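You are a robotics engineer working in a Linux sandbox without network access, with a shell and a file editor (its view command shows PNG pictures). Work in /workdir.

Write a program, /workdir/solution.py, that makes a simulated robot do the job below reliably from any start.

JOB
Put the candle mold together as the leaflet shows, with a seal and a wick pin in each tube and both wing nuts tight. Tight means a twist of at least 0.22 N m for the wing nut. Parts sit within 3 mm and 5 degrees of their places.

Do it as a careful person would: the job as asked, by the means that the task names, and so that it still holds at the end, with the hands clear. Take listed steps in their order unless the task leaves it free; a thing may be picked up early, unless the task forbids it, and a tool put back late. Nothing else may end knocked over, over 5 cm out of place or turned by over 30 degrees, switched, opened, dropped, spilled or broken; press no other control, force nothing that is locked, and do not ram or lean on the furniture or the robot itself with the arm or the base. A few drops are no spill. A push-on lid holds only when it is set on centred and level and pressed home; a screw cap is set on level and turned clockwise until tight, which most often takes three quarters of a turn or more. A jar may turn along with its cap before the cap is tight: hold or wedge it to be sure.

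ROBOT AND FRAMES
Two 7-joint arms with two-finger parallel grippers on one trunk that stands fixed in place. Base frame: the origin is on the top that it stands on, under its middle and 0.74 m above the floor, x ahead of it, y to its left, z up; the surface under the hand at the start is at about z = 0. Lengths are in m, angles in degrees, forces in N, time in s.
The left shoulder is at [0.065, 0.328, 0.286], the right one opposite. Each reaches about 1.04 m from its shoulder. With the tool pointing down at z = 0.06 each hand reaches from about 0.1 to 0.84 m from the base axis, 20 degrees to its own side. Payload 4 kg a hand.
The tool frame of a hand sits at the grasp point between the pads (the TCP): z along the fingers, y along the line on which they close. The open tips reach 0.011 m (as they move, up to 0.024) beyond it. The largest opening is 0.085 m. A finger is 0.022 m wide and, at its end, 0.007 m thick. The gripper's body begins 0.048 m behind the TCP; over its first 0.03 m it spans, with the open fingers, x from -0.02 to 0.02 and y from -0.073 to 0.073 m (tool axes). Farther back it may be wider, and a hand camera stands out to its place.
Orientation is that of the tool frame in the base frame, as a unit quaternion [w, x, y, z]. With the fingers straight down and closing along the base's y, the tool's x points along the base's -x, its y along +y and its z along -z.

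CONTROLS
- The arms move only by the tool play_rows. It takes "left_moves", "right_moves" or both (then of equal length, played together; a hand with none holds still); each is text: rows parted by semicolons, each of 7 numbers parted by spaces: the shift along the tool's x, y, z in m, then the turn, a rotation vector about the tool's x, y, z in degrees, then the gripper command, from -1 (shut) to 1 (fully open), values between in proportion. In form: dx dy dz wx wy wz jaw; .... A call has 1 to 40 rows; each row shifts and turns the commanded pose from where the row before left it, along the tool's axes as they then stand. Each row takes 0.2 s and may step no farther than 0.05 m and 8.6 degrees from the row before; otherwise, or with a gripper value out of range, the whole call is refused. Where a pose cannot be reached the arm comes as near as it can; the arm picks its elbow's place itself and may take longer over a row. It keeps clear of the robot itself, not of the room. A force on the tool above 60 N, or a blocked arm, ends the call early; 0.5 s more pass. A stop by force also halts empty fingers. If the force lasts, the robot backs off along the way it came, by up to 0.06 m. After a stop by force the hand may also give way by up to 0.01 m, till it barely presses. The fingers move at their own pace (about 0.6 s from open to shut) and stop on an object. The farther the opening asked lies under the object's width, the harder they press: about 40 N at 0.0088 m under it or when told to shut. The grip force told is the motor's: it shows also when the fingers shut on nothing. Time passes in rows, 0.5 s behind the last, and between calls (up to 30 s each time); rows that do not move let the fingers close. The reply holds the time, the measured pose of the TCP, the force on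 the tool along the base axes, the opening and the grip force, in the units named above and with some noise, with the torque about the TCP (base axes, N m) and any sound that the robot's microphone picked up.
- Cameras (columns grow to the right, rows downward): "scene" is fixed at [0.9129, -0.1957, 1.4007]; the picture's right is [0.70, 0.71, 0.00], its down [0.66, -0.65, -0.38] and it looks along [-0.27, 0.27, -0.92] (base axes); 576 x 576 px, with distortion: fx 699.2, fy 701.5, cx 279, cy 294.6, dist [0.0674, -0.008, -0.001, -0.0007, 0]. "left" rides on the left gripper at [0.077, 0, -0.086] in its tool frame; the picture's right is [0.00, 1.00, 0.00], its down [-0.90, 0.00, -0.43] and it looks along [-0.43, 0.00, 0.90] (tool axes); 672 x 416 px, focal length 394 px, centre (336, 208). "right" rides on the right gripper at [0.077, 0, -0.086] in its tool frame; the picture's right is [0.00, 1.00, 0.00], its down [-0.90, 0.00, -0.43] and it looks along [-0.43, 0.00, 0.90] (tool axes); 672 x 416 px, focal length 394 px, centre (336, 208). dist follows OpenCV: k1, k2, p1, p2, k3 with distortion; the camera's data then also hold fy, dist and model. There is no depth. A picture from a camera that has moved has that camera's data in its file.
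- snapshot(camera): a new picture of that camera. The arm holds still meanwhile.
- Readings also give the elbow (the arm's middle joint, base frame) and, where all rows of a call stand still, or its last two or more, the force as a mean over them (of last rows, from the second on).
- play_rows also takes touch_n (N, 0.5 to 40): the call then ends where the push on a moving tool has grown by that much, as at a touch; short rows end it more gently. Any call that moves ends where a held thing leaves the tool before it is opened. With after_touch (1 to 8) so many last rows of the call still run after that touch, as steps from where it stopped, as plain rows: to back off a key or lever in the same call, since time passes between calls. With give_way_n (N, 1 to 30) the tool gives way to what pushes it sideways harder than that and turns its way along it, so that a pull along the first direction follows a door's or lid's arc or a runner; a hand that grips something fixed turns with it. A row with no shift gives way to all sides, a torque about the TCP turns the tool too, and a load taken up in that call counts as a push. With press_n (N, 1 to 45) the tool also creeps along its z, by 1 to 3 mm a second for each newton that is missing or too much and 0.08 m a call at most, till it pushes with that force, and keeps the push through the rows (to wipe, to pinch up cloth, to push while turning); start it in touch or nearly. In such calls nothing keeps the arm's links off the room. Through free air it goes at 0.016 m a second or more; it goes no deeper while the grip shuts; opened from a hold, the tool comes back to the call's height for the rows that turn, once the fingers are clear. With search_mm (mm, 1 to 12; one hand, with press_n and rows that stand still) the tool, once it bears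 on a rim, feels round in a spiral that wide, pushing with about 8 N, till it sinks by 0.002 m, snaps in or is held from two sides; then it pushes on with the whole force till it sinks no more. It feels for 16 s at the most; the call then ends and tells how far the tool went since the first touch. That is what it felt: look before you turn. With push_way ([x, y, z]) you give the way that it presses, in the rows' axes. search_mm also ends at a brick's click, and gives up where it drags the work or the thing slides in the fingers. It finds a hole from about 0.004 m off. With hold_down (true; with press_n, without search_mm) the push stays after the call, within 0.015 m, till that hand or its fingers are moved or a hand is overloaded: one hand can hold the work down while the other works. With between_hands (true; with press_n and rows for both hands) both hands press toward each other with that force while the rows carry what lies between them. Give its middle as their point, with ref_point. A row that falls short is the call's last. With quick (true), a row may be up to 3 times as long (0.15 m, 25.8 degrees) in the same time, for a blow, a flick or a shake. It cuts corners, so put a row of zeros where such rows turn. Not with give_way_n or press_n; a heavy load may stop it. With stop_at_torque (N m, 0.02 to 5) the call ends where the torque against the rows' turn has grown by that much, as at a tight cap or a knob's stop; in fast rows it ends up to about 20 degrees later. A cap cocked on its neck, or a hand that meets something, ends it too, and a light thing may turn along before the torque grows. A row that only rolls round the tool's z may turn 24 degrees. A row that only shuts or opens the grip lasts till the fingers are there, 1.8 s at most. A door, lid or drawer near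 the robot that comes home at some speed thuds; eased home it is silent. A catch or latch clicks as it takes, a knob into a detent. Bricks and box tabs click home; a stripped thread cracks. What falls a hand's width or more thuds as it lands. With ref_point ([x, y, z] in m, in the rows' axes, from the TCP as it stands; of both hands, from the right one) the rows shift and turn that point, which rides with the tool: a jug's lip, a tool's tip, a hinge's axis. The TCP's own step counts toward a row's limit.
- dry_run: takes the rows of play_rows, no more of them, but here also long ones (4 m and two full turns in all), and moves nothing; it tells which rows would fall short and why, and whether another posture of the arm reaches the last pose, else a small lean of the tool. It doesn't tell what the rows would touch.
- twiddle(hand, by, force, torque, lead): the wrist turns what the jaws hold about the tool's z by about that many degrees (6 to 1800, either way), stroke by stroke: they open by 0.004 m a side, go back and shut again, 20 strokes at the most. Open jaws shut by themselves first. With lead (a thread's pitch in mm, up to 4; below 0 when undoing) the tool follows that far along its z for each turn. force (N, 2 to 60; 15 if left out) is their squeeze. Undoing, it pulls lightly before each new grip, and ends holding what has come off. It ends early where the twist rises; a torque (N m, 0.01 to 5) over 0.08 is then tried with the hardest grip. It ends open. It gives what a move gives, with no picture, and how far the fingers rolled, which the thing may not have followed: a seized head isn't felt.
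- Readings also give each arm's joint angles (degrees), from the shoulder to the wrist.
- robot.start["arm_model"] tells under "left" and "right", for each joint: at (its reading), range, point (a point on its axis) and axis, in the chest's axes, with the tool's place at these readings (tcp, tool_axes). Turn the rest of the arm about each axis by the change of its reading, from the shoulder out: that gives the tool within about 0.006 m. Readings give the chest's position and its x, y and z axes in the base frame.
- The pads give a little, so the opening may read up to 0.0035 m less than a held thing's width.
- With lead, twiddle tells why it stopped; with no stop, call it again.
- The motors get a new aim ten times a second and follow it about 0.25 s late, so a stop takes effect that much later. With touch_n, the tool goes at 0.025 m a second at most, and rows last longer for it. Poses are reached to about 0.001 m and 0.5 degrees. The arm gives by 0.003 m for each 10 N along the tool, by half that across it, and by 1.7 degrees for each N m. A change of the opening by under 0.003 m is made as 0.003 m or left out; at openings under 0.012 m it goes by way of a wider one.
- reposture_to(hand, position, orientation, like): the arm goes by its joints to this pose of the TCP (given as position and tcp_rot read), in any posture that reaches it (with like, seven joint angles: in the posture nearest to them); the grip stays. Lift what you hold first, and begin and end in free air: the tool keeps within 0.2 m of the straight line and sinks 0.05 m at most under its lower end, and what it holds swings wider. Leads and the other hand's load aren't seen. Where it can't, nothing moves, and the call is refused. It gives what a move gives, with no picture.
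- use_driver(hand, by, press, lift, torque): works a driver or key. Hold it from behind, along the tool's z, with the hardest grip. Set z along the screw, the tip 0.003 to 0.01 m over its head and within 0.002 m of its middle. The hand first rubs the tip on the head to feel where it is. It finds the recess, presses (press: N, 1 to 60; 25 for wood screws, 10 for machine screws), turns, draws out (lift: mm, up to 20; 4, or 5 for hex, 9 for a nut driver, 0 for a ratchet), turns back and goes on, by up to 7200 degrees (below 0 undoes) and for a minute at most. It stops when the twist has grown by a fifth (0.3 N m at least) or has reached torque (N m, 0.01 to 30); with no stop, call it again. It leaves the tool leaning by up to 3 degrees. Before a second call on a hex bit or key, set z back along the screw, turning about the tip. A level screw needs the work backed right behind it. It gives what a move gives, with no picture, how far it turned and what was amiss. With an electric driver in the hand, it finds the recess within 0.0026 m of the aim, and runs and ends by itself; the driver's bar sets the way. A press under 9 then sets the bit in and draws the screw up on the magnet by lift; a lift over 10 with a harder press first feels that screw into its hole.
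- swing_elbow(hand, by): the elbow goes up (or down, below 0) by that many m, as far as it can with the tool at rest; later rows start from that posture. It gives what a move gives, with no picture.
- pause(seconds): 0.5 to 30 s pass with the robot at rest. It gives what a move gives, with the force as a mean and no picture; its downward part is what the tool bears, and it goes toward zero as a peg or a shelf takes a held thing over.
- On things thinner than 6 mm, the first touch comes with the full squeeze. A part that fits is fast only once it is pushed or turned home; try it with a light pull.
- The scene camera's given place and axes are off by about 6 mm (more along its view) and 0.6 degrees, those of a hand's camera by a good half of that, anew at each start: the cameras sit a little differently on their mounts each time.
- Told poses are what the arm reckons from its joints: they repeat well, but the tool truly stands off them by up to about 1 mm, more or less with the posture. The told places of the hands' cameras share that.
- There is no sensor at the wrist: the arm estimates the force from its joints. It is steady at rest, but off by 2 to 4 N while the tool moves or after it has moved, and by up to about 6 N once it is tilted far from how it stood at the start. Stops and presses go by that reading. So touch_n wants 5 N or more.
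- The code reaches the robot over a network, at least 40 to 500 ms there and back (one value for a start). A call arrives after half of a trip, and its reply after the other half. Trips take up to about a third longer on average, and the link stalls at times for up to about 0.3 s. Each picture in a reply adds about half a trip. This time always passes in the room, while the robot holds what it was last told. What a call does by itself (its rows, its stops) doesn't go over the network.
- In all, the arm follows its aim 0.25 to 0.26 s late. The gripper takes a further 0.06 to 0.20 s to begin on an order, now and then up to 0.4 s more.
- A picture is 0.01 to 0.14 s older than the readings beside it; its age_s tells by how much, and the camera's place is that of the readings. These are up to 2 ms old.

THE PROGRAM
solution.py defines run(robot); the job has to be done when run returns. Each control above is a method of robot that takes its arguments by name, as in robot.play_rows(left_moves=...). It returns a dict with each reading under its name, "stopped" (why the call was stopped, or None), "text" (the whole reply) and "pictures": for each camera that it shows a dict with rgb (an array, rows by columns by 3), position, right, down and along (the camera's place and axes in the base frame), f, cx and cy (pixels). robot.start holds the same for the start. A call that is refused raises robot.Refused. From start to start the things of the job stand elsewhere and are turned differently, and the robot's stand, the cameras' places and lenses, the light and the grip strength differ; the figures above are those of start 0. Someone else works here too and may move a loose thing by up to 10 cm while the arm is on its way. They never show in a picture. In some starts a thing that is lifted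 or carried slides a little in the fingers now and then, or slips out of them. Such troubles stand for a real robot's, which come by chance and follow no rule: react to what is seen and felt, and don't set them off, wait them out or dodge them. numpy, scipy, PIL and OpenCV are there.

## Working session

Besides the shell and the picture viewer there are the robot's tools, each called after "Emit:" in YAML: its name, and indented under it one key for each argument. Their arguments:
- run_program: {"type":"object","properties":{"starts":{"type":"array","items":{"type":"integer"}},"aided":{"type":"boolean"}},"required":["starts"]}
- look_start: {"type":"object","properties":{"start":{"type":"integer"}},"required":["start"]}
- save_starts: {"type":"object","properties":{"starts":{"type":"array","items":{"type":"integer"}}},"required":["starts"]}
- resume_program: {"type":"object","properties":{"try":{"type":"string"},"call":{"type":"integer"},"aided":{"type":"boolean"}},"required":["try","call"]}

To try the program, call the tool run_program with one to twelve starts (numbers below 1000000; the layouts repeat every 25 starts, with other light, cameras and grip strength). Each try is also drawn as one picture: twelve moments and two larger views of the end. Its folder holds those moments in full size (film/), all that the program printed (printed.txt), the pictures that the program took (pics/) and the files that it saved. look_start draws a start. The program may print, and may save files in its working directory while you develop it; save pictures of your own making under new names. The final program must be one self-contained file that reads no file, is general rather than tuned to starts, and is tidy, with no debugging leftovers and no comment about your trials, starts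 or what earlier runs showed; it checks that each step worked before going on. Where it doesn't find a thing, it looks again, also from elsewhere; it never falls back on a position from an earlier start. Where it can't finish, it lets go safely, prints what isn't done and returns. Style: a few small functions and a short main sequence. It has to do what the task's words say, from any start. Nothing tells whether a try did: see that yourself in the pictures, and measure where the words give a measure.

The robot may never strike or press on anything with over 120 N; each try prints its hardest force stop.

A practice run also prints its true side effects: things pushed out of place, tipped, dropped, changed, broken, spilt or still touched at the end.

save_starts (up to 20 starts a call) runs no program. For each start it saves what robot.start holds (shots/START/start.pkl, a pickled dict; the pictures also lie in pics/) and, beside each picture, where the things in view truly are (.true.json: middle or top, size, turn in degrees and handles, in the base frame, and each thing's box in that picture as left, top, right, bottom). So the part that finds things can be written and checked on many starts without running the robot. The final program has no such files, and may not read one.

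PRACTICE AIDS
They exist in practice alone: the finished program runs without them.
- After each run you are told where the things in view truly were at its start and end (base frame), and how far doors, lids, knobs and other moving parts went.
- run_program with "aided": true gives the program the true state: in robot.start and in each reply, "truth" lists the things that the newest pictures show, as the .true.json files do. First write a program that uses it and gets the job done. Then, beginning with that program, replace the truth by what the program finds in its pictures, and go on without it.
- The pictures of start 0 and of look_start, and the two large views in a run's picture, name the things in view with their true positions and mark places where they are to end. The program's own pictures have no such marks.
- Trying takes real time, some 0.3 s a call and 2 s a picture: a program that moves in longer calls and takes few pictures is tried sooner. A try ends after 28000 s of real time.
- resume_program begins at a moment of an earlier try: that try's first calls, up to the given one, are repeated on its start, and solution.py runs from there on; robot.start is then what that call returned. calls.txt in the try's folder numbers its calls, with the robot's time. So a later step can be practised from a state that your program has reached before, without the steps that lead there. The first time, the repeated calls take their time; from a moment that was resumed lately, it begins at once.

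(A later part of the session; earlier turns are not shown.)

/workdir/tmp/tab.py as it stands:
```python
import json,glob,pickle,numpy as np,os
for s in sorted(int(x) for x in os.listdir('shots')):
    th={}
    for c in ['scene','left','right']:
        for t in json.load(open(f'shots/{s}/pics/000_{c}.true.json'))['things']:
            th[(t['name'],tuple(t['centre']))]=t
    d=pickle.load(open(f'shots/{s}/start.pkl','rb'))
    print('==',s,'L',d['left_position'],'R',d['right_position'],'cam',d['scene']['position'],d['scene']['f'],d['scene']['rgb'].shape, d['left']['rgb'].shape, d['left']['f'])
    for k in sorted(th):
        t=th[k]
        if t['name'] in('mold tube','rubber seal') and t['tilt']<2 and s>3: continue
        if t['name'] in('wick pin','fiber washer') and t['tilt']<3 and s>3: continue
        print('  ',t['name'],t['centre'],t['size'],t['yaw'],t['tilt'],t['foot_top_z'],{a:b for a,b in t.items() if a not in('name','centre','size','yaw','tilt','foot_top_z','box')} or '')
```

View /workdir/tmp/m2.png

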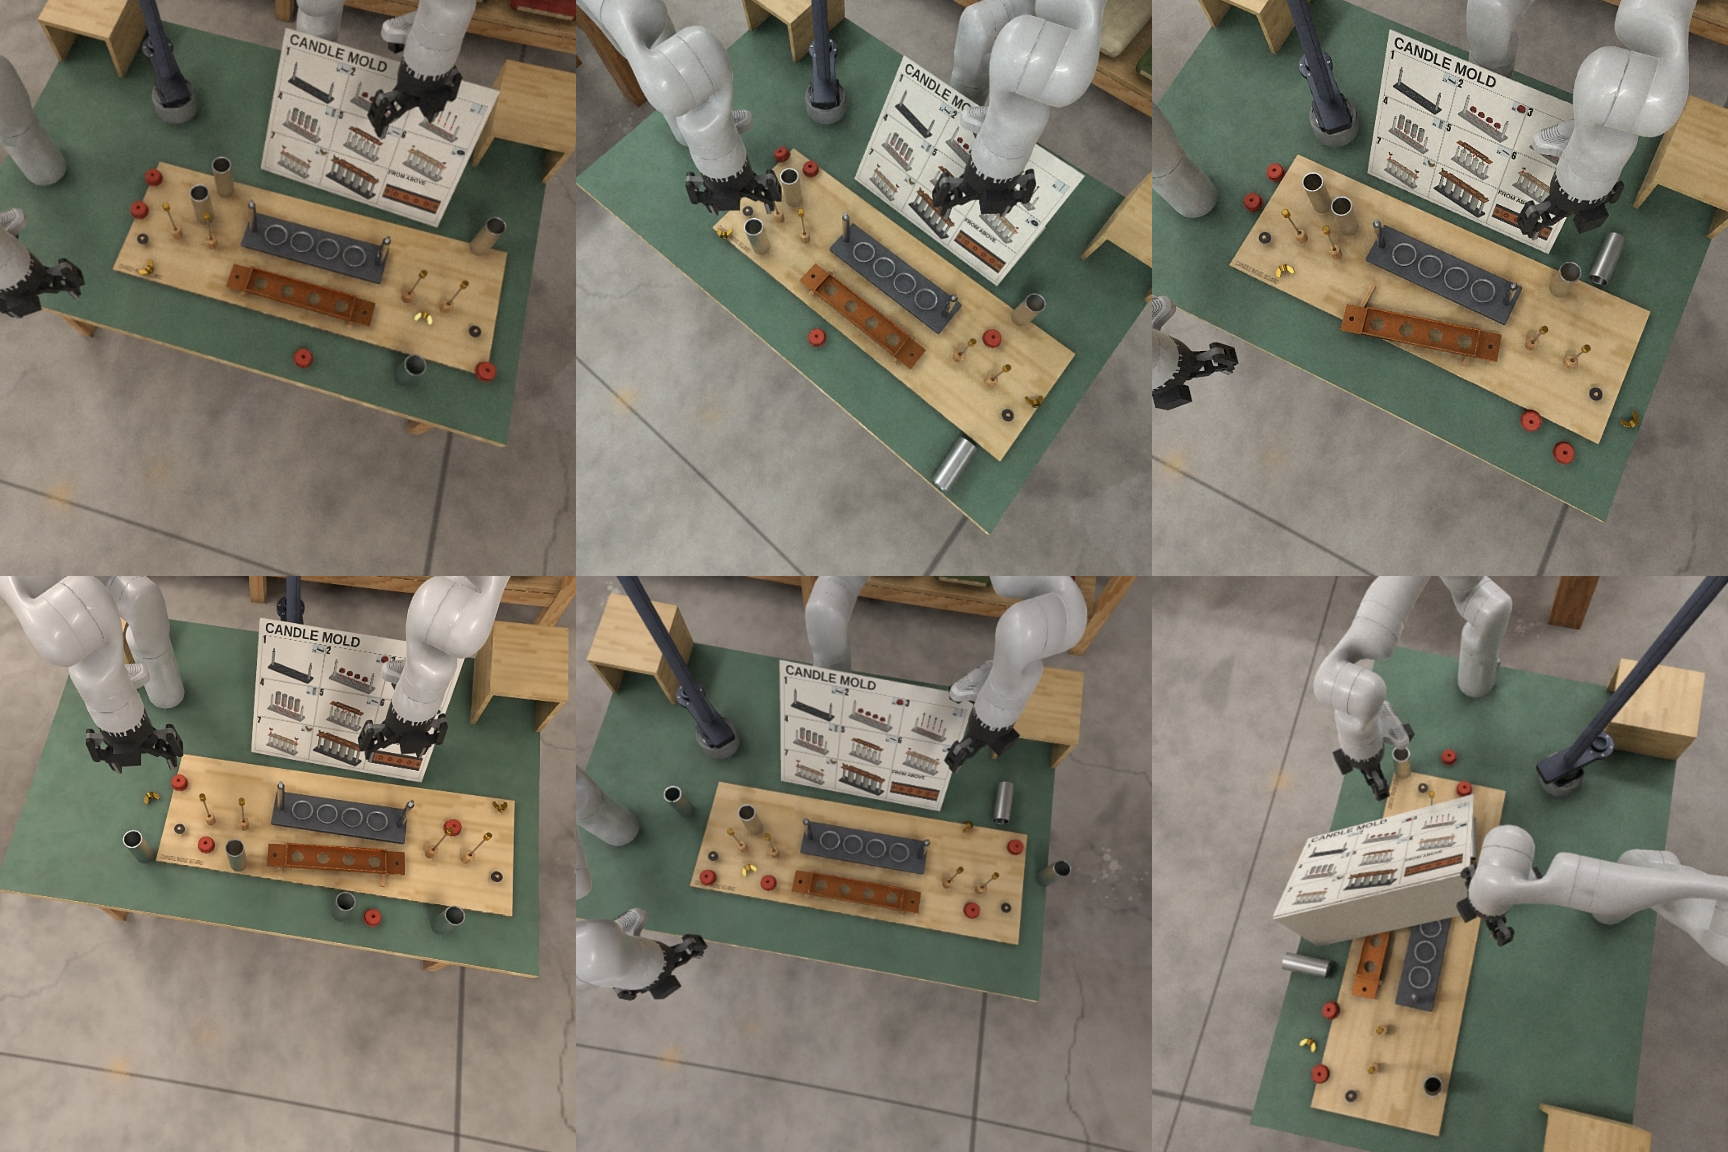

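View /workdir/tmp/m3.png

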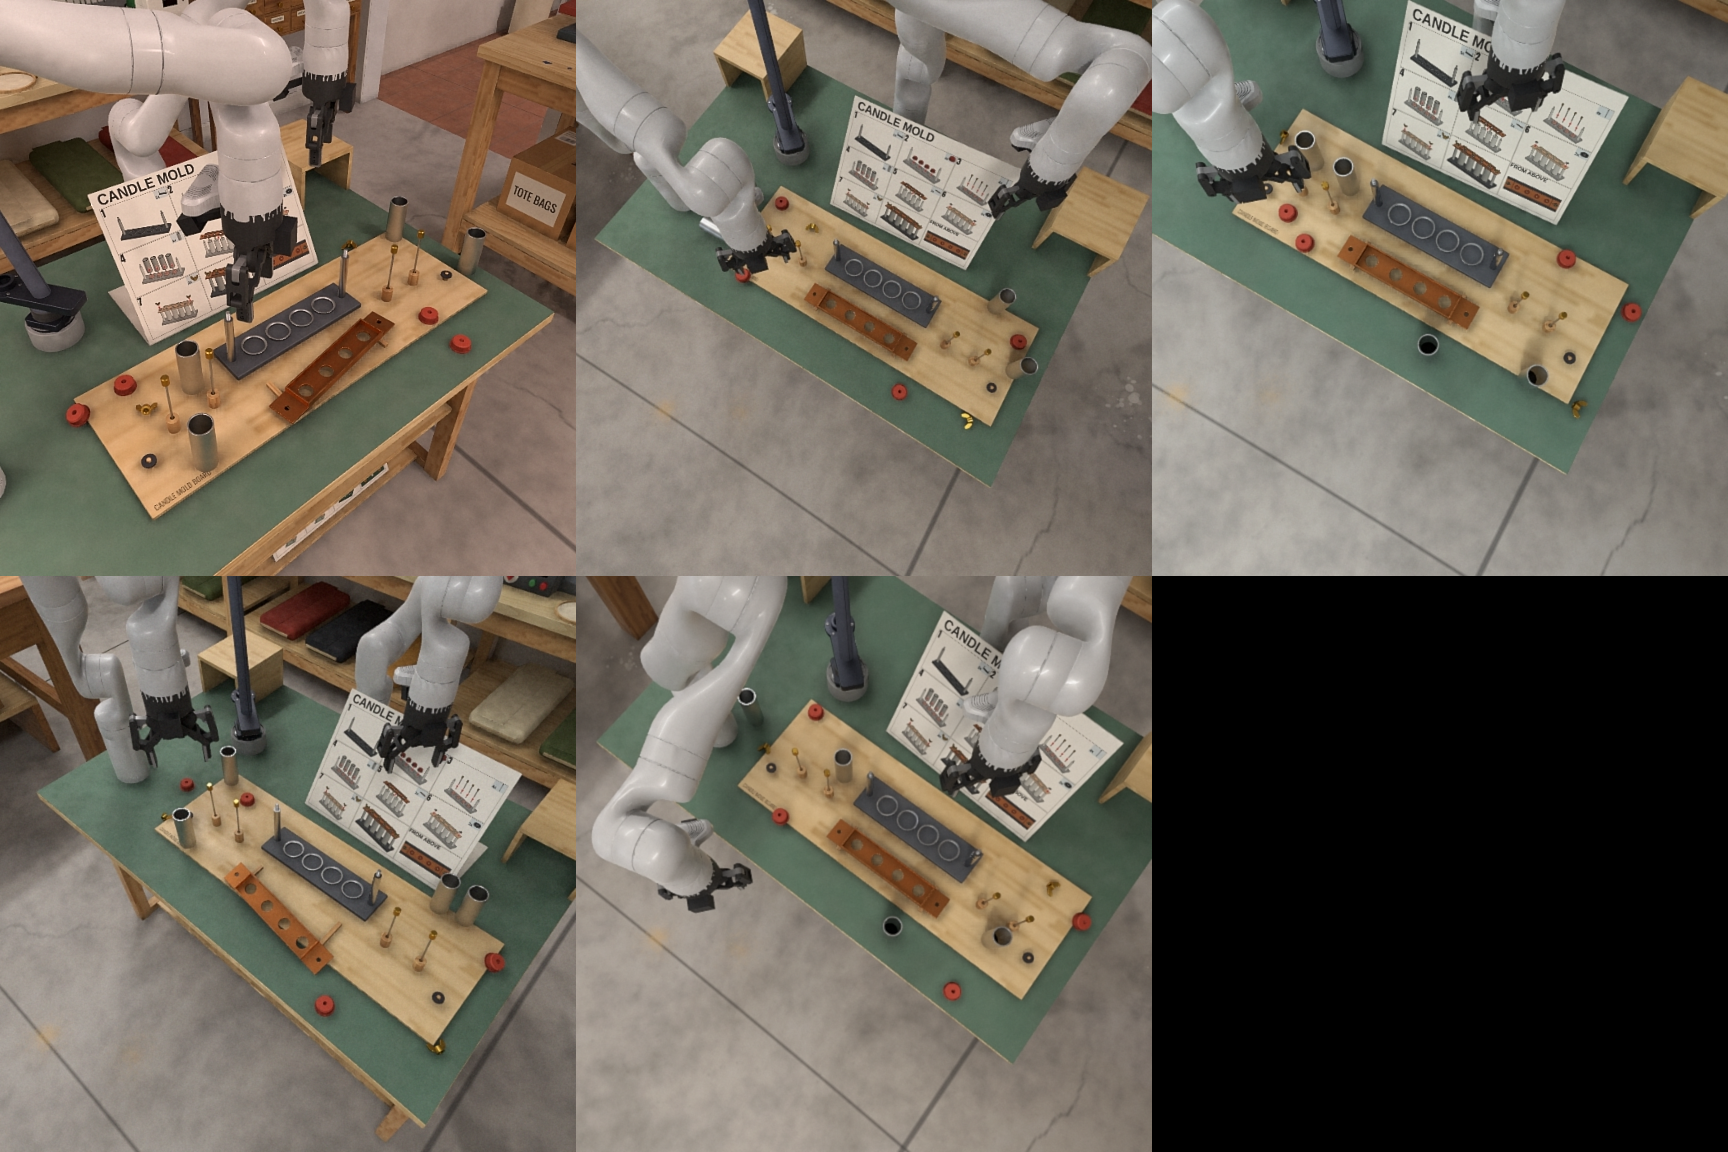

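```bash
cd /workdir; sed -i "s/d\['scene'\]/d['pictures']['scene']/g; s/d\['left'\]/d['pictures']['left']/g" tmp/tab.py; python3 tmp/tab.py
```

```text
== 0 L [0.4113, 0.3553, 0.3414] R [0.3759, -0.0143, 0.255] cam [ 0.9129 -0.1957  1.4007] 699.2 (576, 576, 3) (416, 672, 3) 394.5
   fiber washer [0.362, -0.148, 0.021] [0.024, 0.023, 0.004] 52.0 0 [0.019, 0.023] 
   fiber washer [0.803, 0.422, 0.021] [0.024, 0.023, 0.004] 52.0 0 [0.019, 0.023] 
   mold tube [0.226, -0.064, 0.059] [0.04, 0.04, 0.1] -116.0 0 [0.009, 0.109] 
   mold tube [0.356, 0.04, 0.059] [0.04, 0.04, 0.1] 52.0 0 [0.009, 0.109] 
   mold tube [0.738, 0.474, 0.059] [0.04, 0.04, 0.1] -59.0 0 [0.009, 0.109] 
   mold tube [0.742, 0.578, 0.05] [0.04, 0.04, 0.1] 23.0 0 [0.0, 0.1] 
   pouring pan [0.602, 0.121, 0.025] [0.31, 0.054, 0.015] 52.0 0 [0.017, 0.032] 
   rubber seal [0.328, -0.023, 0.018] [0.04, 0.04, 0.017] -26.0 0 [0.009, 0.026] 
   rubber seal [0.437, -0.082, 0.018] [0.04, 0.04, 0.017] 9.0 0 [0.009, 0.026] 
   rubber seal [0.614, 0.523, 0.014] [0.04, 0.04, 0.017] 70.0 19 [-0.002, 0.03] 
   rubber seal [0.751, 0.129, 0.009] [0.04, 0.04, 0.017] -163.0 0 [0.0, 0.017] 
   wick pin [0.376, -0.076, 0.077] [0.013, 0.013, 0.136] 52.0 1 [0.009, 0.145] 
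   wick pin [0.424, -0.01, 0.077] [0.013, 0.013, 0.136] 52.0 1 [0.009, 0.145] 
   wick pin [0.686, 0.33, 0.077] [0.013, 0.013, 0.136] 52.0 1 [0.009, 0.145] 
   wick pin [0.734, 0.392, 0.077] [0.013, 0.013, 0.136] 52.0 1 [0.009, 0.145] 
   wing nut [0.287, -0.194, 0.007] [0.036, 0.017, 0.022] 175.0 98 [-0.003, 0.017] 
== 1 L [0.3804, 0.2586, 0.3151] R [0.4992, -0.3344, 0.244] cam [0.8101 0.0996 1.084 ] 422.9 (576, 576, 3) (416, 672, 3) 394.5
   fiber washer [0.311, -0.211, 0.021] [0.024, 0.023, 0.004] 54.0 0 [0.019, 0.023] 
   fiber washer [0.732, 0.373, 0.021] [0.024, 0.023, 0.004] 54.0 0 [0.019, 0.023] 
   mold tube [0.144, -0.223, 0.05] [0.04, 0.04, 0.1] 157.0 0 [0.0, 0.1] 
   mold tube [0.299, -0.023, 0.059] [0.04, 0.04, 0.1] 54.0 0 [0.009, 0.109] 
   mold tube [0.607, 0.501, 0.059] [0.04, 0.04, 0.1] 99.0 0 [0.009, 0.109] 
   mold tube [0.76, 0.278, 0.059] [0.04, 0.04, 0.1] 52.0 0 [0.009, 0.109] 
   pouring pan [0.542, 0.067, 0.025] [0.31, 0.054, 0.015] 54.0 0 [0.017, 0.032] 
   rubber seal [0.243, -0.078, 0.018] [0.04, 0.04, 0.017] -49.0 0 [0.009, 0.026] 
   rubber seal [0.37, -0.17, 0.018] [0.04, 0.04, 0.017] -139.0 0 [0.009, 0.026] 
   rubber seal [0.672, 0.123, 0.013] [0.04, 0.04, 0.017] 139.0 15 [-0.001, 0.027] 
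   rubber seal [0.864, 0.289, 0.009] [0.04, 0.04, 0.017] -19.0 0 [0.0, 0.017] 
   wick pin [0.322, -0.139, 0.077] [0.013, 0.013, 0.136] 54.0 1 [0.009, 0.145] 
   wick pin [0.368, -0.071, 0.077] [0.013, 0.013, 0.136] 54.0 1 [0.009, 0.145] 
   wick pin [0.619, 0.278, 0.077] [0.013, 0.013, 0.136] 54.0 1 [0.009, 0.145] 
   wick pin [0.664, 0.342, 0.077] [0.013, 0.013, 0.136] 54.0 1 [0.009, 0.145] 
   wing nut [0.184, -0.11, 0.015] [0.036, 0.017, 0.022] -56.0 114 [0.003, 0.028] 
== 2 L [0.4373, 0.1423, 0.3425] R [0.4301, -0.1623, 0.2604] cam [1.3645 0.1418 0.6609] 551.5 (576, 576, 3) (416, 672, 3) 394.5
   fiber washer [0.242, -0.199, 0.021] [0.024, 0.023, 0.004] 34.0 0 [0.019, 0.023] 
   fiber washer [0.836, 0.208, 0.021] [0.024, 0.023, 0.004] 34.0 0 [0.019, 0.023] 
   mold tube [0.134, -0.066, 0.059] [0.04, 0.04, 0.1] -69.0 0 [0.009, 0.109] 
   mold tube [0.203, -0.322, 0.05] [0.04, 0.04, 0.1] -42.0 0 [0.0, 0.1] 
   mold tube [0.659, 0.215, 0.059] [0.04, 0.04, 0.1] 70.0 0 [0.009, 0.109] 
   mold tube [0.66, 0.312, 0.059] [0.04, 0.04, 0.1] -114.0 0 [0.009, 0.109] 
   pouring pan [0.577, -0.016, 0.025] [0.31, 0.054, 0.015] -144.0 0 [0.017, 0.032] 
   rubber seal [0.294, -0.248, 0.018] [0.04, 0.04, 0.017] 81.0 0 [0.009, 0.026] 
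   rubber seal [0.344, -0.177, 0.018] [0.04, 0.04, 0.017] 78.0 0 [0.009, 0.026] 
   rubber seal [0.74, 0.012, 0.009] [0.04, 0.04, 0.017] 26.0 0 [0.0, 0.017] 
   rubber seal [0.752, 0.33, 0.018] [0.04, 0.04, 0.017] -118.0 0 [0.009, 0.026] 
   wick pin [0.277, -0.134, 0.077] [0.013, 0.013, 0.136] 34.0 1 [0.009, 0.145] 
   wick pin [0.343, -0.087, 0.077] [0.013, 0.013, 0.136] 34.0 1 [0.009, 0.145] 
   wick pin [0.697, 0.156, 0.077] [0.013, 0.013, 0.136] 34.0 1 [0.009, 0.145] 
   wick pin [0.761, 0.201, 0.077] [0.013, 0.013, 0.136] 34.0 1 [0.009, 0.145] 
   wing nut [0.121, -0.189, 0.007] [0.036, 0.017, 0.022] -130.0 98 [-0.003, 0.017] 
== 3 L [0.4768, 0.2615, 0.2902] R [0.4993, -0.335, 0.2901] cam [ 0.7784 -0.1345  1.3951] 783.6 (576, 576, 3) (416, 672, 3) 394.5
   fiber washer [0.291, -0.164, 0.021] [0.024, 0.023, 0.004] 47.0 0 [0.019, 0.023] 
   fiber washer [0.785, 0.36, 0.021] [0.024, 0.023, 0.004] 47.0 0 [0.019, 0.023] 
   mold tube [0.229, 0.014, 0.059] [0.04, 0.04, 0.1] -45.0 0 [0.009, 0.109] 
   mold tube [0.386, -0.089, 0.059] [0.04, 0.04, 0.1] 175.0 0 [0.009, 0.109] 
   mold tube [0.616, -0.008, 0.05] [0.04, 0.04, 0.1] 83.0 0 [0.0, 0.1] 
   mold tube [0.75, 0.303, 0.059] [0.04, 0.04, 0.1] -171.0 0 [0.009, 0.109] 
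   pouring pan [0.556, 0.081, 0.025] [0.31, 0.054, 0.015] 47.0 0 [0.017, 0.032] 
   rubber seal [0.208, -0.116, 0.018] [0.04, 0.04, 0.017] 71.0 0 [0.009, 0.026] 
   rubber seal [0.339, -0.204, 0.018] [0.04, 0.04, 0.017] -79.0 0 [0.009, 0.026] 
   rubber seal [0.714, 0.123, 0.009] [0.04, 0.04, 0.017] 21.0 0 [0.0, 0.017] 
   rubber seal [0.824, 0.226, 0.009] [0.04, 0.04, 0.017] 143.0 0 [0.0, 0.017] 
   wick pin [0.311, -0.094, 0.077] [0.013, 0.013, 0.136] 47.0 1 [0.009, 0.145] 
   wick pin [0.366, -0.033, 0.077] [0.013, 0.013, 0.136] 47.0 1 [0.009, 0.145] 
   wick pin [0.66, 0.28, 0.077] [0.013, 0.013, 0.136] 47.0 1 [0.009, 0.145] 
   wick pin [0.713, 0.337, 0.077] [0.013, 0.013, 0.136] 47.0 1 [0.009, 0.145] 
   wing nut [0.234, -0.214, 0.007] [0.036, 0.017, 0.022] -55.0 98 [-0.003, 0.017] 
== 4 L [0.4828, 0.2505, 0.2931] R [0.363, -0.0978, 0.3611] cam [ 0.7784 -0.094   1.0969] 418.1 (576, 576, 3) (416, 672, 3) 394.5
   mold tube [0.271, -0.343, 0.019] [0.04, 0.04, 0.1] 175.0 90 [-0.005, 0.044] 
   pouring pan [0.554, -0.012, 0.025] [0.31, 0.054, 0.015] 36.0 0 [0.017, 0.032] 
   rubber seal [0.848, 0.289, 0.014] [0.04, 0.04, 0.017] 173.0 17 [-0.003, 0.03] 
   wing nut [0.183, -0.192, 0.009] [0.036, 0.017, 0.022] -166.0 87 [-0.007, 0.024] 
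== 5 L [0.4695, 0.2732, 0.2734] R [0.4406, -0.1303, 0.2736] cam [ 0.7302 -0.4479  1.4278] 692.4 (576, 576, 3) (416, 672, 3) 394.5
   mold tube [0.114, -0.173, 0.019] [0.04, 0.04, 0.1] -44.0 90 [-0.005, 0.044] 
   pouring pan [0.554, 0.043, 0.025] [0.31, 0.054, 0.015] 46.0 0 [0.017, 0.032] 
   rubber seal [0.864, 0.317, 0.014] [0.04, 0.04, 0.017] -164.0 18 [-0.002, 0.03] 
   wing nut [0.193, -0.058, 0.015] [0.036, 0.017, 0.022] -74.0 114 [0.003, 0.028] 
   wing nut [0.798, 0.148, 0.007] [0.036, 0.017, 0.022] 147.0 98 [-0.003, 0.017] 
== 6 L [0.4073, 0.2127, 0.3093] R [0.4992, -0.3353, 0.2442] cam [ 0.9618 -0.1848  1.4129] 785.1 (576, 576, 3) (416, 672, 3) 394.5
   mold tube [0.894, 0.167, 0.02] [0.04, 0.04, 0.1] 38.0 90 [-0.008, 0.048] 
   pouring pan [0.538, 0.025, 0.025] [0.31, 0.054, 0.015] 39.0 0 [0.017, 0.032] 
   wing nut [0.126, -0.136, 0.007] [0.036, 0.017, 0.022] -142.0 98 [-0.003, 0.017] 
== 7 L [0.5122, 0.3612, 0.2992] R [0.4504, -0.0931, 0.2714] cam [1.2162 0.0608 1.2434] 724.3 (576, 576, 3) (416, 672, 3) 394.5
   candle mold base [0.432, 0.069, 0.076] [0.31, 0.085, 0.134] 34.0 0 [0.009, 0.143] 
   pouring pan [0.496, -0.027, 0.025] [0.31, 0.054, 0.015] 34.0 0 [0.017, 0.032] 
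   wing nut [0.836, 0.082, 0.007] [0.036, 0.017, 0.022] 168.0 98 [-0.003, 0.017] 
== 8 L [0.4277, 0.6275, 0.278] R [0.4891, -0.2361, 0.2905] cam [ 0.532  -0.3064  1.1643] 565.9 (576, 576, 3) (416, 672, 3) 394.5
   mold tube [0.551, -0.127, 0.019] [0.04, 0.04, 0.1] -145.0 90 [-0.009, 0.048] 
   pouring pan [0.486, -0.025, 0.025] [0.31, 0.054, 0.015] 38.0 0 [0.017, 0.032] 
   wing nut [0.154, -0.026, 0.015] [0.036, 0.017, 0.022] -37.0 114 [0.003, 0.028] 
== 9 L [0.4458, 0.1133, 0.3332] R [0.4991, -0.3357, 0.2444] cam [ 0.8544 -0.0427  1.1359] 492.3 (576, 576, 3) (416, 672, 3) 394.5
   pouring pan [0.551, 0.057, 0.025] [0.31, 0.054, 0.015] 81.0 0 [0.017, 0.032] 
   wing nut [0.346, -0.26, 0.015] [0.036, 0.017, 0.022] -164.0 114 [0.003, 0.028] 
== 10 L [0.4792, 0.2562, 0.3408] R [0.4421, -0.1287, 0.2648] cam [0.8121 0.0517 1.1148] 509.1 (576, 576, 3) (416, 672, 3) 394.5
   candle mold base [0.448, 0.089, 0.076] [0.31, 0.085, 0.134] 53.0 0 [0.009, 0.143] 
   candle mold board [0.472, 0.071, 0.02] [0.8, 0.28, 0.039] 53.0 0 [0.0, 0.039] 
   pouring pan [0.563, -0.028, 0.02] [0.31, 0.054, 0.015] -125.0 22 [0.001, 0.039] 
   rubber seal [0.64, 0.465, 0.013] [0.04, 0.04, 0.017] 107.0 16 [-0.002, 0.029] 
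   wing nut [0.792, 0.296, 0.015] [0.036, 0.017, 0.022] -134.0 114 [0.003, 0.028] 
== 11 L [0.4127, 0.3554, 0.3126] R [0.4989, -0.3358, 0.2439] cam [0.887  0.12   1.0842] 435.4 (576, 576, 3) (416, 672, 3) 394.5
   mold tube [0.37, -0.273, 0.019] [0.04, 0.04, 0.1] 174.0 90 [-0.005, 0.044] 
   pouring pan [0.6, 0.113, 0.025] [0.31, 0.054, 0.015] 49.0 0 [0.017, 0.032] 
   wing nut [0.269, -0.118, 0.015] [0.036, 0.017, 0.022] 171.0 114 [0.003, 0.028] 
== 13 L [0.4356, 0.3252, 0.3116] R [0.4989, -0.3348, 0.244] cam [ 0.9162 -0.1003  1.0803] 543.9 (576, 576, 3) (416, 672, 3) 394.5
   pouring pan [0.562, 0.093, 0.025] [0.31, 0.054, 0.015] 52.0 0 [0.017, 0.032] 
   wing nut [0.387, -0.186, 0.016] [0.036, 0.017, 0.022] -57.0 98 [0.003, 0.029] 
== 14 L [0.4841, 0.2472, 0.3352] R [0.4375, -0.1414, 0.2875] cam [0.8898 0.0344 1.0783] 512.5 (576, 576, 3) (416, 672, 3) 394.5
   mold tube [0.868, 0.231, 0.019] [0.04, 0.04, 0.1] 50.0 90 [-0.005, 0.044] 
   pouring pan [0.556, 0.064, 0.025] [0.31, 0.054, 0.015] 48.0 0 [0.017, 0.032] 
   rubber seal [0.143, -0.111, 0.015] [0.04, 0.04, 0.017] 162.0 24 [-0.003, 0.034] 
   wing nut [0.349, -0.24, 0.016] [0.036, 0.017, 0.022] -94.0 98 [0.003, 0.029] 
   wing nut [0.752, 0.408, 0.015] [0.036, 0.017, 0.022] -88.0 114 [0.003, 0.028] 
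== 15 L [0.4792, 0.2574, 0.3018] R [0.4988, -0.3349, 0.2447] cam [ 0.7356 -0.0457  1.0959] 567.1 (576, 576, 3) (416, 672, 3) 394.5
   mold tube [0.492, 0.417, 0.019] [0.04, 0.04, 0.1] 43.0 90 [-0.005, 0.044] 
   pouring pan [0.503, 0.014, 0.025] [0.31, 0.054, 0.015] -122.0 0 [0.017, 0.032] 
   rubber seal [0.732, 0.15, 0.013] [0.04, 0.04, 0.017] 119.0 15 [-0.001, 0.028] 
   wing nut [0.286, -0.2, 0.015] [0.036, 0.017, 0.022] 87.0 114 [0.003, 0.028] 
== 16 L [0.4359, 0.1465, 0.2621] R [0.4477, -0.3075, 0.3086] cam [ 0.9245 -0.1095  1.0861] 496.8 (576, 576, 3) (416, 672, 3) 394.5
   pouring pan [0.55, 0.047, 0.025] [0.31, 0.054, 0.015] -99.0 0 [0.017, 0.032] 
   wing nut [0.355, -0.37, 0.007] [0.036, 0.017, 0.022] 111.0 98 [-0.003, 0.017] 
== 17 L [0.5059, 0.3498, 0.2952] R [0.4987, -0.3354, 0.2441] cam [ 0.7213 -0.1174  1.0962] 451.6 (576, 576, 3) (416, 672, 3) 394.5
   mold tube [0.583, 0.484, 0.02] [0.04, 0.04, 0.1] 41.0 90 [-0.001, 0.041] 
   pouring pan [0.544, 0.044, 0.025] [0.31, 0.054, 0.015] 43.0 0 [0.017, 0.032] 
   wing nut [0.342, -0.134, 0.015] [0.036, 0.017, 0.022] 79.0 114 [0.003, 0.028] 
== 18 L [0.3835, 0.2539, 0.3302] R [0.4509, -0.0901, 0.3048] cam [0.5772 0.4095 1.4567] 630.8 (576, 576, 3) (416, 672, 3) 394.5
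   mold tube [0.282, 0.042, 0.029] [0.04, 0.04, 0.1] 153.0 90 [0.004, 0.054] 
   mold tube [0.745, 0.139, 0.02] [0.04, 0.04, 0.1] -130.0 90 [-0.009, 0.048] 
   pouring pan [0.565, 0.139, 0.025] [0.31, 0.054, 0.015] 51.0 0 [0.017, 0.032] 
   rubber seal [0.739, 0.252, 0.015] [0.04, 0.04, 0.017] 178.0 21 [-0.003, 0.033] 
   wick pin [0.33, -0.054, 0.077] [0.013, 0.013, 0.136] 52.0 3 [0.009, 0.145] 
   wing nut [0.315, 0.004, 0.016] [0.036, 0.017, 0.022] -116.0 98 [0.003, 0.029] 
   wing nut [0.812, 0.295, 0.007] [0.036, 0.017, 0.022] 126.0 98 [-0.003, 0.017] 
== 19 L [0.4459, 0.3097, 0.3049] R [0.4486, -0.0998, 0.3077] cam [ 0.6374 -0.6535  0.8355] 579.8 (576, 576, 3) (416, 672, 3) 394.5
   pouring pan [0.546, 0.056, 0.025] [0.31, 0.054, 0.015] -116.0 0 [0.017, 0.032] 
   rubber seal [0.144, -0.171, 0.015] [0.04, 0.04, 0.017] 70.0 21 [-0.002, 0.031] 
   wing nut [0.251, -0.128, 0.015] [0.036, 0.017, 0.022] -155.0 114 [0.003, 0.028] 
== 21 L [0.4988, 0.3801, 0.3252] R [0.4387, -0.1381, 0.2683] cam [ 0.8023 -0.0529  1.0789] 426.0 (576, 576, 3) (416, 672, 3) 394.5
   candle mold leaflet [0.284, 0.272, 0.133] [0.42, 0.193, 0.265] 44.0 0 [0.0, 0.265] 
   mold tube [0.203, -0.257, 0.019] [0.04, 0.04, 0.1] -48.0 90 [-0.005, 0.044] 
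   pouring pan [0.555, 0.035, 0.025] [0.31, 0.054, 0.015] 42.0 0 [0.017, 0.032] 
   wing nut [0.264, -0.011, 0.015] [0.036, 0.017, 0.022] 57.0 114 [0.003, 0.028] 
   wing nut [0.862, 0.212, 0.007] [0.036, 0.017, 0.022] -3.0 98 [-0.006, 0.02] 
== 22 L [0.3974, 0.2312, 0.362] R [0.4358, -0.1445, 0.3291] cam [0.8104 0.0154 1.1082] 540.6 (576, 576, 3) (416, 672, 3) 394.5
   pouring pan [0.545, 0.04, 0.025] [0.31, 0.054, 0.015] 48.0 0 [0.017, 0.032] 
   wing nut [0.17, -0.16, 0.014] [0.036, 0.017, 0.022] -4.0 132 [-0.005, 0.033] 
   wing nut [0.865, 0.319, 0.007] [0.036, 0.017, 0.022] 132.0 98 [-0.003, 0.017] 
== 23 L [0.4713, 0.2701, 0.2938] R [0.429, -0.1647, 0.3412] cam [ 1.1447 -0.1002  0.9328] 496.5 (576, 576, 3) (416, 672, 3) 394.5
   pouring pan [0.594, -0.023, 0.022] [0.31, 0.054, 0.015] -149.0 17 [0.0, 0.043] 
   rubber seal [0.778, 0.398, 0.016] [0.04, 0.04, 0.017] 3.0 26 [-0.004, 0.036] 
   wing nut [0.249, -0.247, 0.008] [0.036, 0.017, 0.022] -134.0 91 [-0.006, 0.022] 
   wing nut [0.917, 0.226, 0.007] [0.036, 0.017, 0.022] -80.0 98 [-0.006, 0.02] 
== 24 L [0.4361, 0.146, 0.3439] R [0.4989, -0.3347, 0.2442] cam [ 0.702  -0.1133  1.1389] 506.3 (576, 576, 3) (416, 672, 3) 394.5
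   pouring pan [0.478, -0.003, 0.025] [0.31, 0.054, 0.015] 41.0 0 [0.017, 0.032] 
   rubber seal [0.68, 0.39, 0.014] [0.04, 0.04, 0.017] -59.0 19 [-0.001, 0.03] 
   wing nut [0.134, -0.228, 0.008] [0.036, 0.017, 0.022] 48.0 87 [-0.007, 0.023] 
```

```bash
cd /workdir; cat > solution.py <<'E'
import time, numpy as np
from scipy.spatial.transform import Rotation as Rot

def pose(r, h):
    w,x,y,z = r[h+'_tcp_rot']
    return np.array(r[h+'_position'],float), Rot.from_quat([x,y,z,w]).as_matrix()

def down(yaw):
    return Rot.from_euler('z',yaw,degrees=True).as_matrix() @ np.diag([-1.,1,-1])

def rows(p0,R0,p1,R1,jaw):
    rv = Rot.from_matrix(R0.T@R1).as_rotvec()
    n = int(max(1,np.ceil(np.linalg.norm(p1-p0)/0.04),np.ceil(np.degrees(np.linalg.norm(rv))/8)))
    out=[];R=R0
    for i in range(n):
        d=R.T@(p1-p0)/n
        out.append(' '.join('%.5f'%v for v in [*d,*np.degrees(rv/n),jaw]))
        R=R@Rot.from_rotvec(rv/n).as_matrix()
    return ';'.join(out)

def run(robot):
    st={'r':robot.start}
    print(robot.start['truth'])
    def go(h,p,R,jaw=1):
        p0,R0=pose(st['r'],h)
        t=time.time()
        st['r']=robot.play_rows(**{h+'_moves':rows(p0,R0,np.array(p,float),R,jaw)})
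        print('go',h,p,st['r'][h+'_position'],st['r']['stopped'],list(st['r']['pictures']),st['r']['time_s'],time.time()-t)
        return st['r']
    def look(h,pt,dist,R):
        cam=np.array(pt)-dist*(R@[-0.43,0,0.903])
        go(h,cam-R@[0.077,0,-0.086],R)
        t=time.time()
        r=robot.snapshot(camera=h)
        print('snap',time.time()-t, list(r['pictures']))
        return r
    r=go('right',[0.42,-0.1,0.3],down(0))
    print(r['text']); print(list(r))
    r=look('right',[0.287,-0.194,0.007],0.2,down(0))
    print(r['text']); print(list(r)); print(r.get('truth'))
    for y in (0,40,-40,-80):
        look('right',[0.287,-0.194,0.007],0.185,down(y))
    go('right',[0.3,-0.25,0.25],down(0))
    look('right',[0.362,-0.148,0.021],0.26,down(0))
    go('right',[0.3,-0.25,0.25],down(0))
    look('right',[0.437,-0.082,0.018],0.33,down(0))
    look('right',[0.424,-0.01,0.14],0.2,down(0))
    look('right',[0.455,0.07,0.13],0.2,down(0))
    look('right',[0.52,0.12,0.02],0.33,down(-38))
    print(robot.dry_run(right_moves='0 0 0 0 0 0 1; -0.5 0 0 0 0 0 1')['text'])
    go('right',[0.35,-0.3,0.3],down(0))
    go('left',[0.45,0.3,0.38],down(0))
    # leaflet
    R=down(142)
    for pt in ([0.25,0.2,0.15],[0.33,0.31,0.15],[0.4,0.38,0.15]):
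        pass
    robot.snapshot(camera='scene')
E
```

```text
(no output)
```

Emit:
run_program:
  starts: [0]
  aided: true

```text
start 0: the program ran to its end; ended at 33 s after 27 calls; force stops 0; side effects: none; picture: runs/004_start0/film.png
truly, at the start (base frame, m): mold tube middle [0.356, 0.04, 0.059], turned 52.0 degrees; rubber seal middle [0.437, -0.082, 0.018], turned 9.0 degrees; wick pin middle [0.424, -0.01, 0.077], turned 52.0 degrees; mold tube middle [0.226, -0.064, 0.059], turned -116.0 degrees; rubber seal middle [0.328, -0.023, 0.018], turned -26.0 degrees; wick pin middle [0.376, -0.076, 0.077], turned 52.0 degrees; mold tube middle [0.742, 0.578, 0.05], turned 23.0 degrees; rubber seal middle [0.751, 0.129, 0.009], turned -163.0 degrees; wick pin middle [0.686, 0.33, 0.077], turned 52.0 degrees; mold tube middle [0.738, 0.474, 0.059], turned -59.0 degrees; rubber seal middle [0.614, 0.523, 0.014], turned 70.0 degrees; wick pin middle [0.734, 0.392, 0.077], turned 52.0 degrees; pouring pan middle [0.602, 0.121, 0.025], turned 52.0 degrees; fiber washer middle [0.362, -0.148, 0.021], turned 52.0 degrees; fiber washer middle [0.803, 0.422, 0.021], turned 52.0 degrees; wing nut middle [0.287, -0.194, 0.007], turned 175.0 degrees
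truly, at the end (base frame, m): mold tube middle [0.356, 0.04, 0.059], turned 52.0 degrees; rubber seal middle [0.437, -0.082, 0.018], turned 9.0 degrees; wick pin middle [0.424, -0.01, 0.077], turned 52.0 degrees; mold tube middle [0.226, -0.064, 0.059], turned -116.0 degrees; rubber seal middle [0.328, -0.023, 0.018], turned -26.0 degrees; wick pin middle [0.376, -0.076, 0.077], turned 52.0 degrees; mold tube middle [0.742, 0.578, 0.05], turned 23.0 degrees; rubber seal middle [0.751, 0.129, 0.009], turned -163.0 degrees; wick pin middle [0.686, 0.33, 0.077], turned 52.0 degrees; mold tube middle [0.738, 0.474, 0.059], turned -59.0 degrees; rubber seal middle [0.614, 0.523, 0.014], turned 70.0 degrees; wick pin middle [0.734, 0.392, 0.077], turned 52.0 degrees; pouring pan middle [0.602, 0.121, 0.025], turned 52.0 degrees; fiber washer middle [0.362, -0.148, 0.021], turned 52.0 degrees; fiber washer middle [0.803, 0.422, 0.021], turned 52.0 degrees; wing nut middle [0.287, -0.194, 0.007], turned 175.0 degrees
14], 'size': [0.04, 0.04, 0.017], 'yaw': 70.0, 'tilt': 19, 'foot_top_z': [-0.002, 0.03]}, {'name': 'wick pin', 'centre': [0.734, 0.392, 0.077], 'size': [0.013, 0.013, 0.136], 'yaw': 52.0, 'tilt': 1, 'foot_top_z': [0.009, 0.145]}, {'name': 'pouring pan', 'centre': [0.602, 0.121, 0.025], 'size': [0.31, 0.054, 0.015], 'yaw': 52.0, 'tilt': 0, 'foot_top_z': [0.017, 0.032]}, {'name': 'fiber washer', 'centre': [0.362, -0.148, 0.021], 'size': [0.024, 0.023, 0.004], 'yaw': 52.0, 'tilt': 0, 'foot_top_z': [0.019, 0.023]}, {'name': 'fiber washer', 'centre': [0.803, 0.422, 0.021], 'size': [0.024, 0.023, 0.004], 'yaw': 52.0, 'tilt': 0, 'foot_top_z': [0.019, 0.023]}, {'name': 'wing nut', 'centre': [0.287, -0.194, 0.007], 'size': [0.036, 0.017, 0.022], 'yaw': 175.0, 'tilt': 98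, 'foot_top_z': [-0.003, 0.017]}]
go right [ 0.28445  -0.194     0.088055] [0.2843, -0.1946, 0.0883] None [] 6.0 0.9236321449279785
snap 0.5758094787597656 ['right']
go right [ 0.28504659 -0.19563911  0.088055  ] [0.2856, -0.1955, 0.0873] None [] 7.8 0.9970657825469971
snap 0.4647507667541504 ['right']
go right [ 0.28504659 -0.19236089  0.088055  ] [0.285, -0.1923, 0.0891] None [] 10.9 1.712900161743164
snap 0.40883851051330566 ['right']
go right [ 0.2865572  -0.19148874  0.088055  ] [0.2861, -0.1913, 0.0879] None [] 12.8 1.1019067764282227
snap 0.4182314872741699 ['right']
go right [0.3, -0.25, 0.25] [0.3002, -0.2503, 0.2499] None [] 15.9 1.6434571743011475
go right [ 0.3272  -0.148    0.16978] [0.3279, -0.1487, 0.169] None [] 17.5 0.9626426696777344
snap 0.5663347244262695 ['right']
go right [0.3, -0.25, 0.25] [0.2983, -0.25, 0.2502] None [] 19.1 0.8783304691314697
go right [ 0.3721  -0.082    0.22999] [0.3723, -0.0825, 0.2303] None [] 21.5 1.3286914825439453
snap 0.5278418064117432 ['right']
go right [ 0.415  -0.01    0.2346] [0.414, -0.0094, 0.2338] None [] 23.2 0.7795276641845703
snap 0.5547885894775391 ['right']
go right [0.446  0.07   0.2246] [0.4463, 0.0705, 0.2239] None [] 24.6 0.7770962715148926
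snap 0.4256448745727539 ['right']
go right [0.4688581  0.15995643 0.23199   ] [0.469, 0.1601, 0.2327] None [] 27.3 1.320244312286377
snap 0.417708158493042 ['right']
right hand would fall short: row 2 (row 2: joint 4 at its end (1 is at the shoulder); short by 0.253 m and 0.0 degrees; no clear posture reaches the last pose from here)
go right [0.35, -0.3, 0.3] [0.3511, -0.2991, 0.2987] None [] 31.5 2.0158321857452393
go left [0.45, 0.3, 0.38] [0.4501, 0.2991, 0.3798] None [] 32.5 0.7717387676239014
```

```bash
cd /workdir; ls runs/004_start0 runs/004_start0/*/; cut -c1-1500 runs/004_start0/printed.txt | head -70; cat runs/004_start0/calls.txt | cut -c1-200 | head
```

```text
runs/004_start0:
calls.txt
film
film.png
pics
printed.txt
solution.py

runs/004_start0/film/:
00_0s.png
01_6s.png
02_6s.png
03_11s.png
04_17s.png
05_17s.png
06_23s.png
07_23s.png
08_31s.png
09_33s.png
10_33s.png
11_33s.png

runs/004_start0/pics/:
000_left.json
000_left.png
000_right.json
000_right.png
000_scene.json
000_scene.png
003_right.json
003_right.png
006_right.json
006_right.png
008_right.json
008_right.png
010_right.json
010_right.png
013_right.json
013_right.png
017_right.json
017_right.png
020_right.json
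020_right.png
023_right.json
023_right.png
025_right.json
025_right.png
027_right.json
027_right.png
032_scene.json
032_scene.png
[{'name': 'mold tube', 'centre': [0.356, 0.04, 0.059], 'size': [0.04, 0.04, 0.1], 'yaw': 52.0, 'tilt': 0, 'foot_top_z': [0.009, 0.109]}, {'name': 'rubber seal', 'centre': [0.437, -0.082, 0.018], 'size': [0.04, 0.04, 0.017], 'yaw': 9.0, 'tilt': 0, 'foot_top_z': [0.009, 0.026]}, {'name': 'wick pin', 'centre': [0.424, -0.01, 0.077], 'size': [0.013, 0.013, 0.136], 'yaw': 52.0, 'tilt': 1, 'foot_top_z': [0.009, 0.145]}, {'name': 'mold tube', 'centre': [0.226, -0.064, 0.059], 'size': [0.04, 0.04, 0.1], 'yaw': -116.0, 'tilt': 0, 'foot_top_z': [0.009, 0.109]}, {'name': 'rubber seal', 'centre': [0.328, -0.023, 0.018], 'size': [0.04, 0.04, 0.017], 'yaw': -26.0, 'tilt': 0, 'foot_top_z': [0.009, 0.026]}, {'name': 'wick pin', 'centre': [0.376, -0.076, 0.077], 'size': [0.013, 0.013, 0.136], 'yaw': 52.0, 'tilt': 1, 'foot_top_z': [0.009, 0.145]}, {'name': 'mold tube', 'centre': [0.742, 0.578, 0.05], 'size': [0.04, 0.04, 0.1], 'yaw': 23.0, 'tilt': 0, 'foot_top_z': [0.0, 0.1]}, {'name': 'rubber seal', 'centre': [0.751, 0.129, 0.009], 'size': [0.04, 0.04, 0.017], 'yaw': -163.0, 'tilt': 0, 'foot_top_z': [0.0, 0.017]}, {'name': 'wick pin', 'centre': [0.686, 0.33, 0.077], 'size': [0.013, 0.013, 0.136], 'yaw': 52.0, 'tilt': 1, 'foot_top_z': [0.009, 0.145]}, {'name': 'mold tube', 'centre': [0.738, 0.474, 0.059], 'size': [0.04, 0.04, 0.1], 'yaw': -59.0, 'tilt': 0, 'foot_top_z': [0.009, 0.109]}, {'name': 'rubber seal', 'centre': [0.614, 0.523, 0.014], 'size': [0.04, 0.04, 0.017], 'yaw': 70.0, 'tilt': 1
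go right [0.42, -0.1, 0.3] [0.4202, -0.0992, 0.2995] None [] 1.9 1.232513666152954
time_s: 1.9
left_position: [0.4113, 0.3553, 0.3413]
left_tcp_rot: [0.0, 0.0, 1.0, 0.0]
left_wrist_force: [0.0, -0.1, -0.1]
left_torque: [0.02, 0.02, 0.0]
left_gripper_width: 0.0853
left_grasp_force: 0.1
left_joint angles: [114.6, -39.2, 73.8, 95.6, 37.6, 95.7, 139.3]
left_elbow: [0.1781, 0.5631, 0.6161]
right_position: [0.4202, -0.0992, 0.2995]
right_tcp_rot: [0.0, 0.0, 1.0, 0.0]
right_wrist_force: [2.0, 0.2, -0.2]
right_torque: [0.03, 0.29, 0.18]
right_gripper_width: 0.0853
right_grasp_force: 0.0
right_joint angles: [32.0, 17.1, -0.7, 87.4, 0.2, 75.5, 147.3]
right_elbow: [0.1681, -0.269, 0.6878]
right joints allow a turn about the tool's z of: [360.0, -30.0]
chest position: [0.0001, -0.0, 0.2858]
chest axes: [[1.0, 0.0, 0.0], [0.0, 1.0, 0.0], [0.0, 0.0, 1.0]]
['stopped', 'text', 'time_s', 'left_position', 'left_tcp_rot', 'left_wrist_force', 'left_torque', 'left_gripper_width', 'left_grasp_force', 'left_joint angles', 'left_elbow', 'right_position', 'right_tcp_rot', 'right_wrist_force', 'right_torque', 'right_gripper_width', 'right_grasp_force', 'right_joint angles', 'right_elbow', "right joints allow a turn about the tool's z of", 'chest position', 'chest axes', 'truth', 'pictures']
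go right [ 0.278  -0.194   0.1016] [0.2777, -0.1937, 0.1021] None [] 4.2 1.3192524909973145
snap 0.5790858268737793 ['right']
taken
['stopped', 'text', 'taken', 'truth', 'pictures']
[{'name': 'mold tube', 'centre': [0.356, 0.04, 0.059], 'size': [0.04, 0.04, 0.1], 'yaw': 52.0, 'tilt': 0, 'foot_top_z': [0.009, 0.109]}, {'name': 'rubber seal', 'centre': [0.437, -0.082, 0.018], 'size': [0.04, 0.04, 0.017], 'yaw': 9.0, 'tilt': 0, 'foot_top_z': [0.009, 0.026]}, {'name': 'wick pin', 'centre': [0.424, -0.01, 0.077], 'size': [0.013, 0.013, 0.136], 'yaw': 52.0, 'tilt': 1, 'foot_top_z': [0.009, 0.145]}, {'name': 'mold tube', 'centre': [0.226, -0.064, 0.059], 'size': [0.04, 0.04, 0.1], 'yaw': -116.0, 'tilt': 0, 'foot_top_z': [0.009, 0.109]}, {'name': 'rubber seal', 'centre': [0.328, -0.023, 0.018], 'size': [0.04, 0.04, 0.017], 'yaw': -26.0, 'tilt': 0, 'foot_top_z': [0.009, 0.026]}, {'name': 'wick pin', 'centre': [0.376, -0.076, 0.077], 'size': [0.013, 0.013, 0.136], 'yaw': 52.0, 'tilt': 1, 'foot_top_z': [0.009, 0.145]}, {'name': 'mold tube', 'centre': [0.742, 0.578, 0.05], 'size': [0.04, 0.04, 0.1], 'yaw': 23.0, 'tilt': 0, 'foot_top_z': [0.0, 0.1]}, {'name': 'rubber seal', 'centre': [0.751, 0.129, 0.009], 'size': [0.04, 0.04, 0.017], 'yaw': -163.0, 'tilt': 0, 'foot_top_z': [0.0, 0.017]}, {'name': 'wick pin', 'centre': [0.686, 0.33, 0.077], 'size': [0.013, 0.013, 0.136], 'yaw': 52.0, 'tilt': 1, 'foot_top_z': [0.009, 0.145]}, {'name': 'mold tube', 'centre': [0.738, 0.474, 0.059], 'size': [0.04, 0.04, 0.1], 'yaw': -59.0, 'tilt': 0, 'foot_top_z': [0.009, 0.109]}, {'name': 'rubber seal', 'centre': [0.614, 0.523, 0.014], 'size': [0.04, 0.04, 0.017], 'yaw': 70.0, 'tilt': 1
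go right [ 0.28445  -0.194     0.088055] [0.2843, -0.1946, 0.0883] None [] 6.0 0.9236321449279785
snap 0.5758094787597656 ['right']
go right [ 0.28504659 -0.19563911  0.088055  ] [0.2856, -0.1955, 0.0873] None [] 7.8 0.9970657825469971
snap 0.4647507667541504 ['right']
go right [ 0.28504659 -0.19236089  0.088055  ] [0.285, -0.1923, 0.0891] None [] 10.9 1.712900161743164
snap 0.40883851051330566 ['right']
go right [ 0.2865572  -0.19148874  0.088055  ] [0.2861, -0.1913, 0.0879] None [] 12.8 1.1019067764282227
snap 0.4182314872741699 ['right']
go right [0.3, -0.25, 0.25] [0.3002, -0.2503, 0.2499] None [] 15.9 1.6434571743011475
go right [ 0.3272  -0.148    0.16978] [0.3279, -0.1487, 0.169] None [] 17.5 0.9626426696777344
snap 0.5663347244262695 ['right']
go right [0.3, -0.25, 0.25] [0.2983, -0.25, 0.2502] None [] 19.1 0.8783304691314697
go right [ 0.3721  -0.082    0.22999] [0.3723, -0.0825, 0.2303] None [] 21.5 1.3286914825439453
snap 0.5278418064117432 ['right']
go right [ 0.415  -0.01    0.2346] [0.414, -0.0094, 0.2338] None [] 23.2 0.7795276641845703
snap 0.5547885894775391 ['right']
go right [0.446  0.07   0.2246] [0.4463, 0.0705, 0.2239] None [] 24.6 0.7770962715148926
snap 0.4256448745727539 ['right']
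go right [0.4688581  0.15995643 0.23199   ] [0.469, 0.1601, 0.2327] None [] 27.3 1.320244312286377
snap 0.417708158493042 ['right']
right hand would fall short: row 2 (row 2: joint 4 at its end (1 is at the shoulder); short by 0.253 m and 0.0 degrees; no clear posture reaches the last pose from here)
go right [0.35, -0.3, 0.3] [0.3511, -0.2991, 0.2987] None [] 31.5 2.0158321857452393
go left [0.45, 0.3, 0.38] [0.4501, 0.2991, 0.3798] None [] 32.5 0.7717387676239014
1 1.9 s play_rows
2 4.2 s play_rows
3 4.3 s snapshot
4 6.0 s play_rows
5 6.1 s snapshot
6 7.8 s play_rows
7 8.0 s snapshot
8 10.9 s play_rows
9 11.1 s snapshot
10 12.8 s play_rows
```

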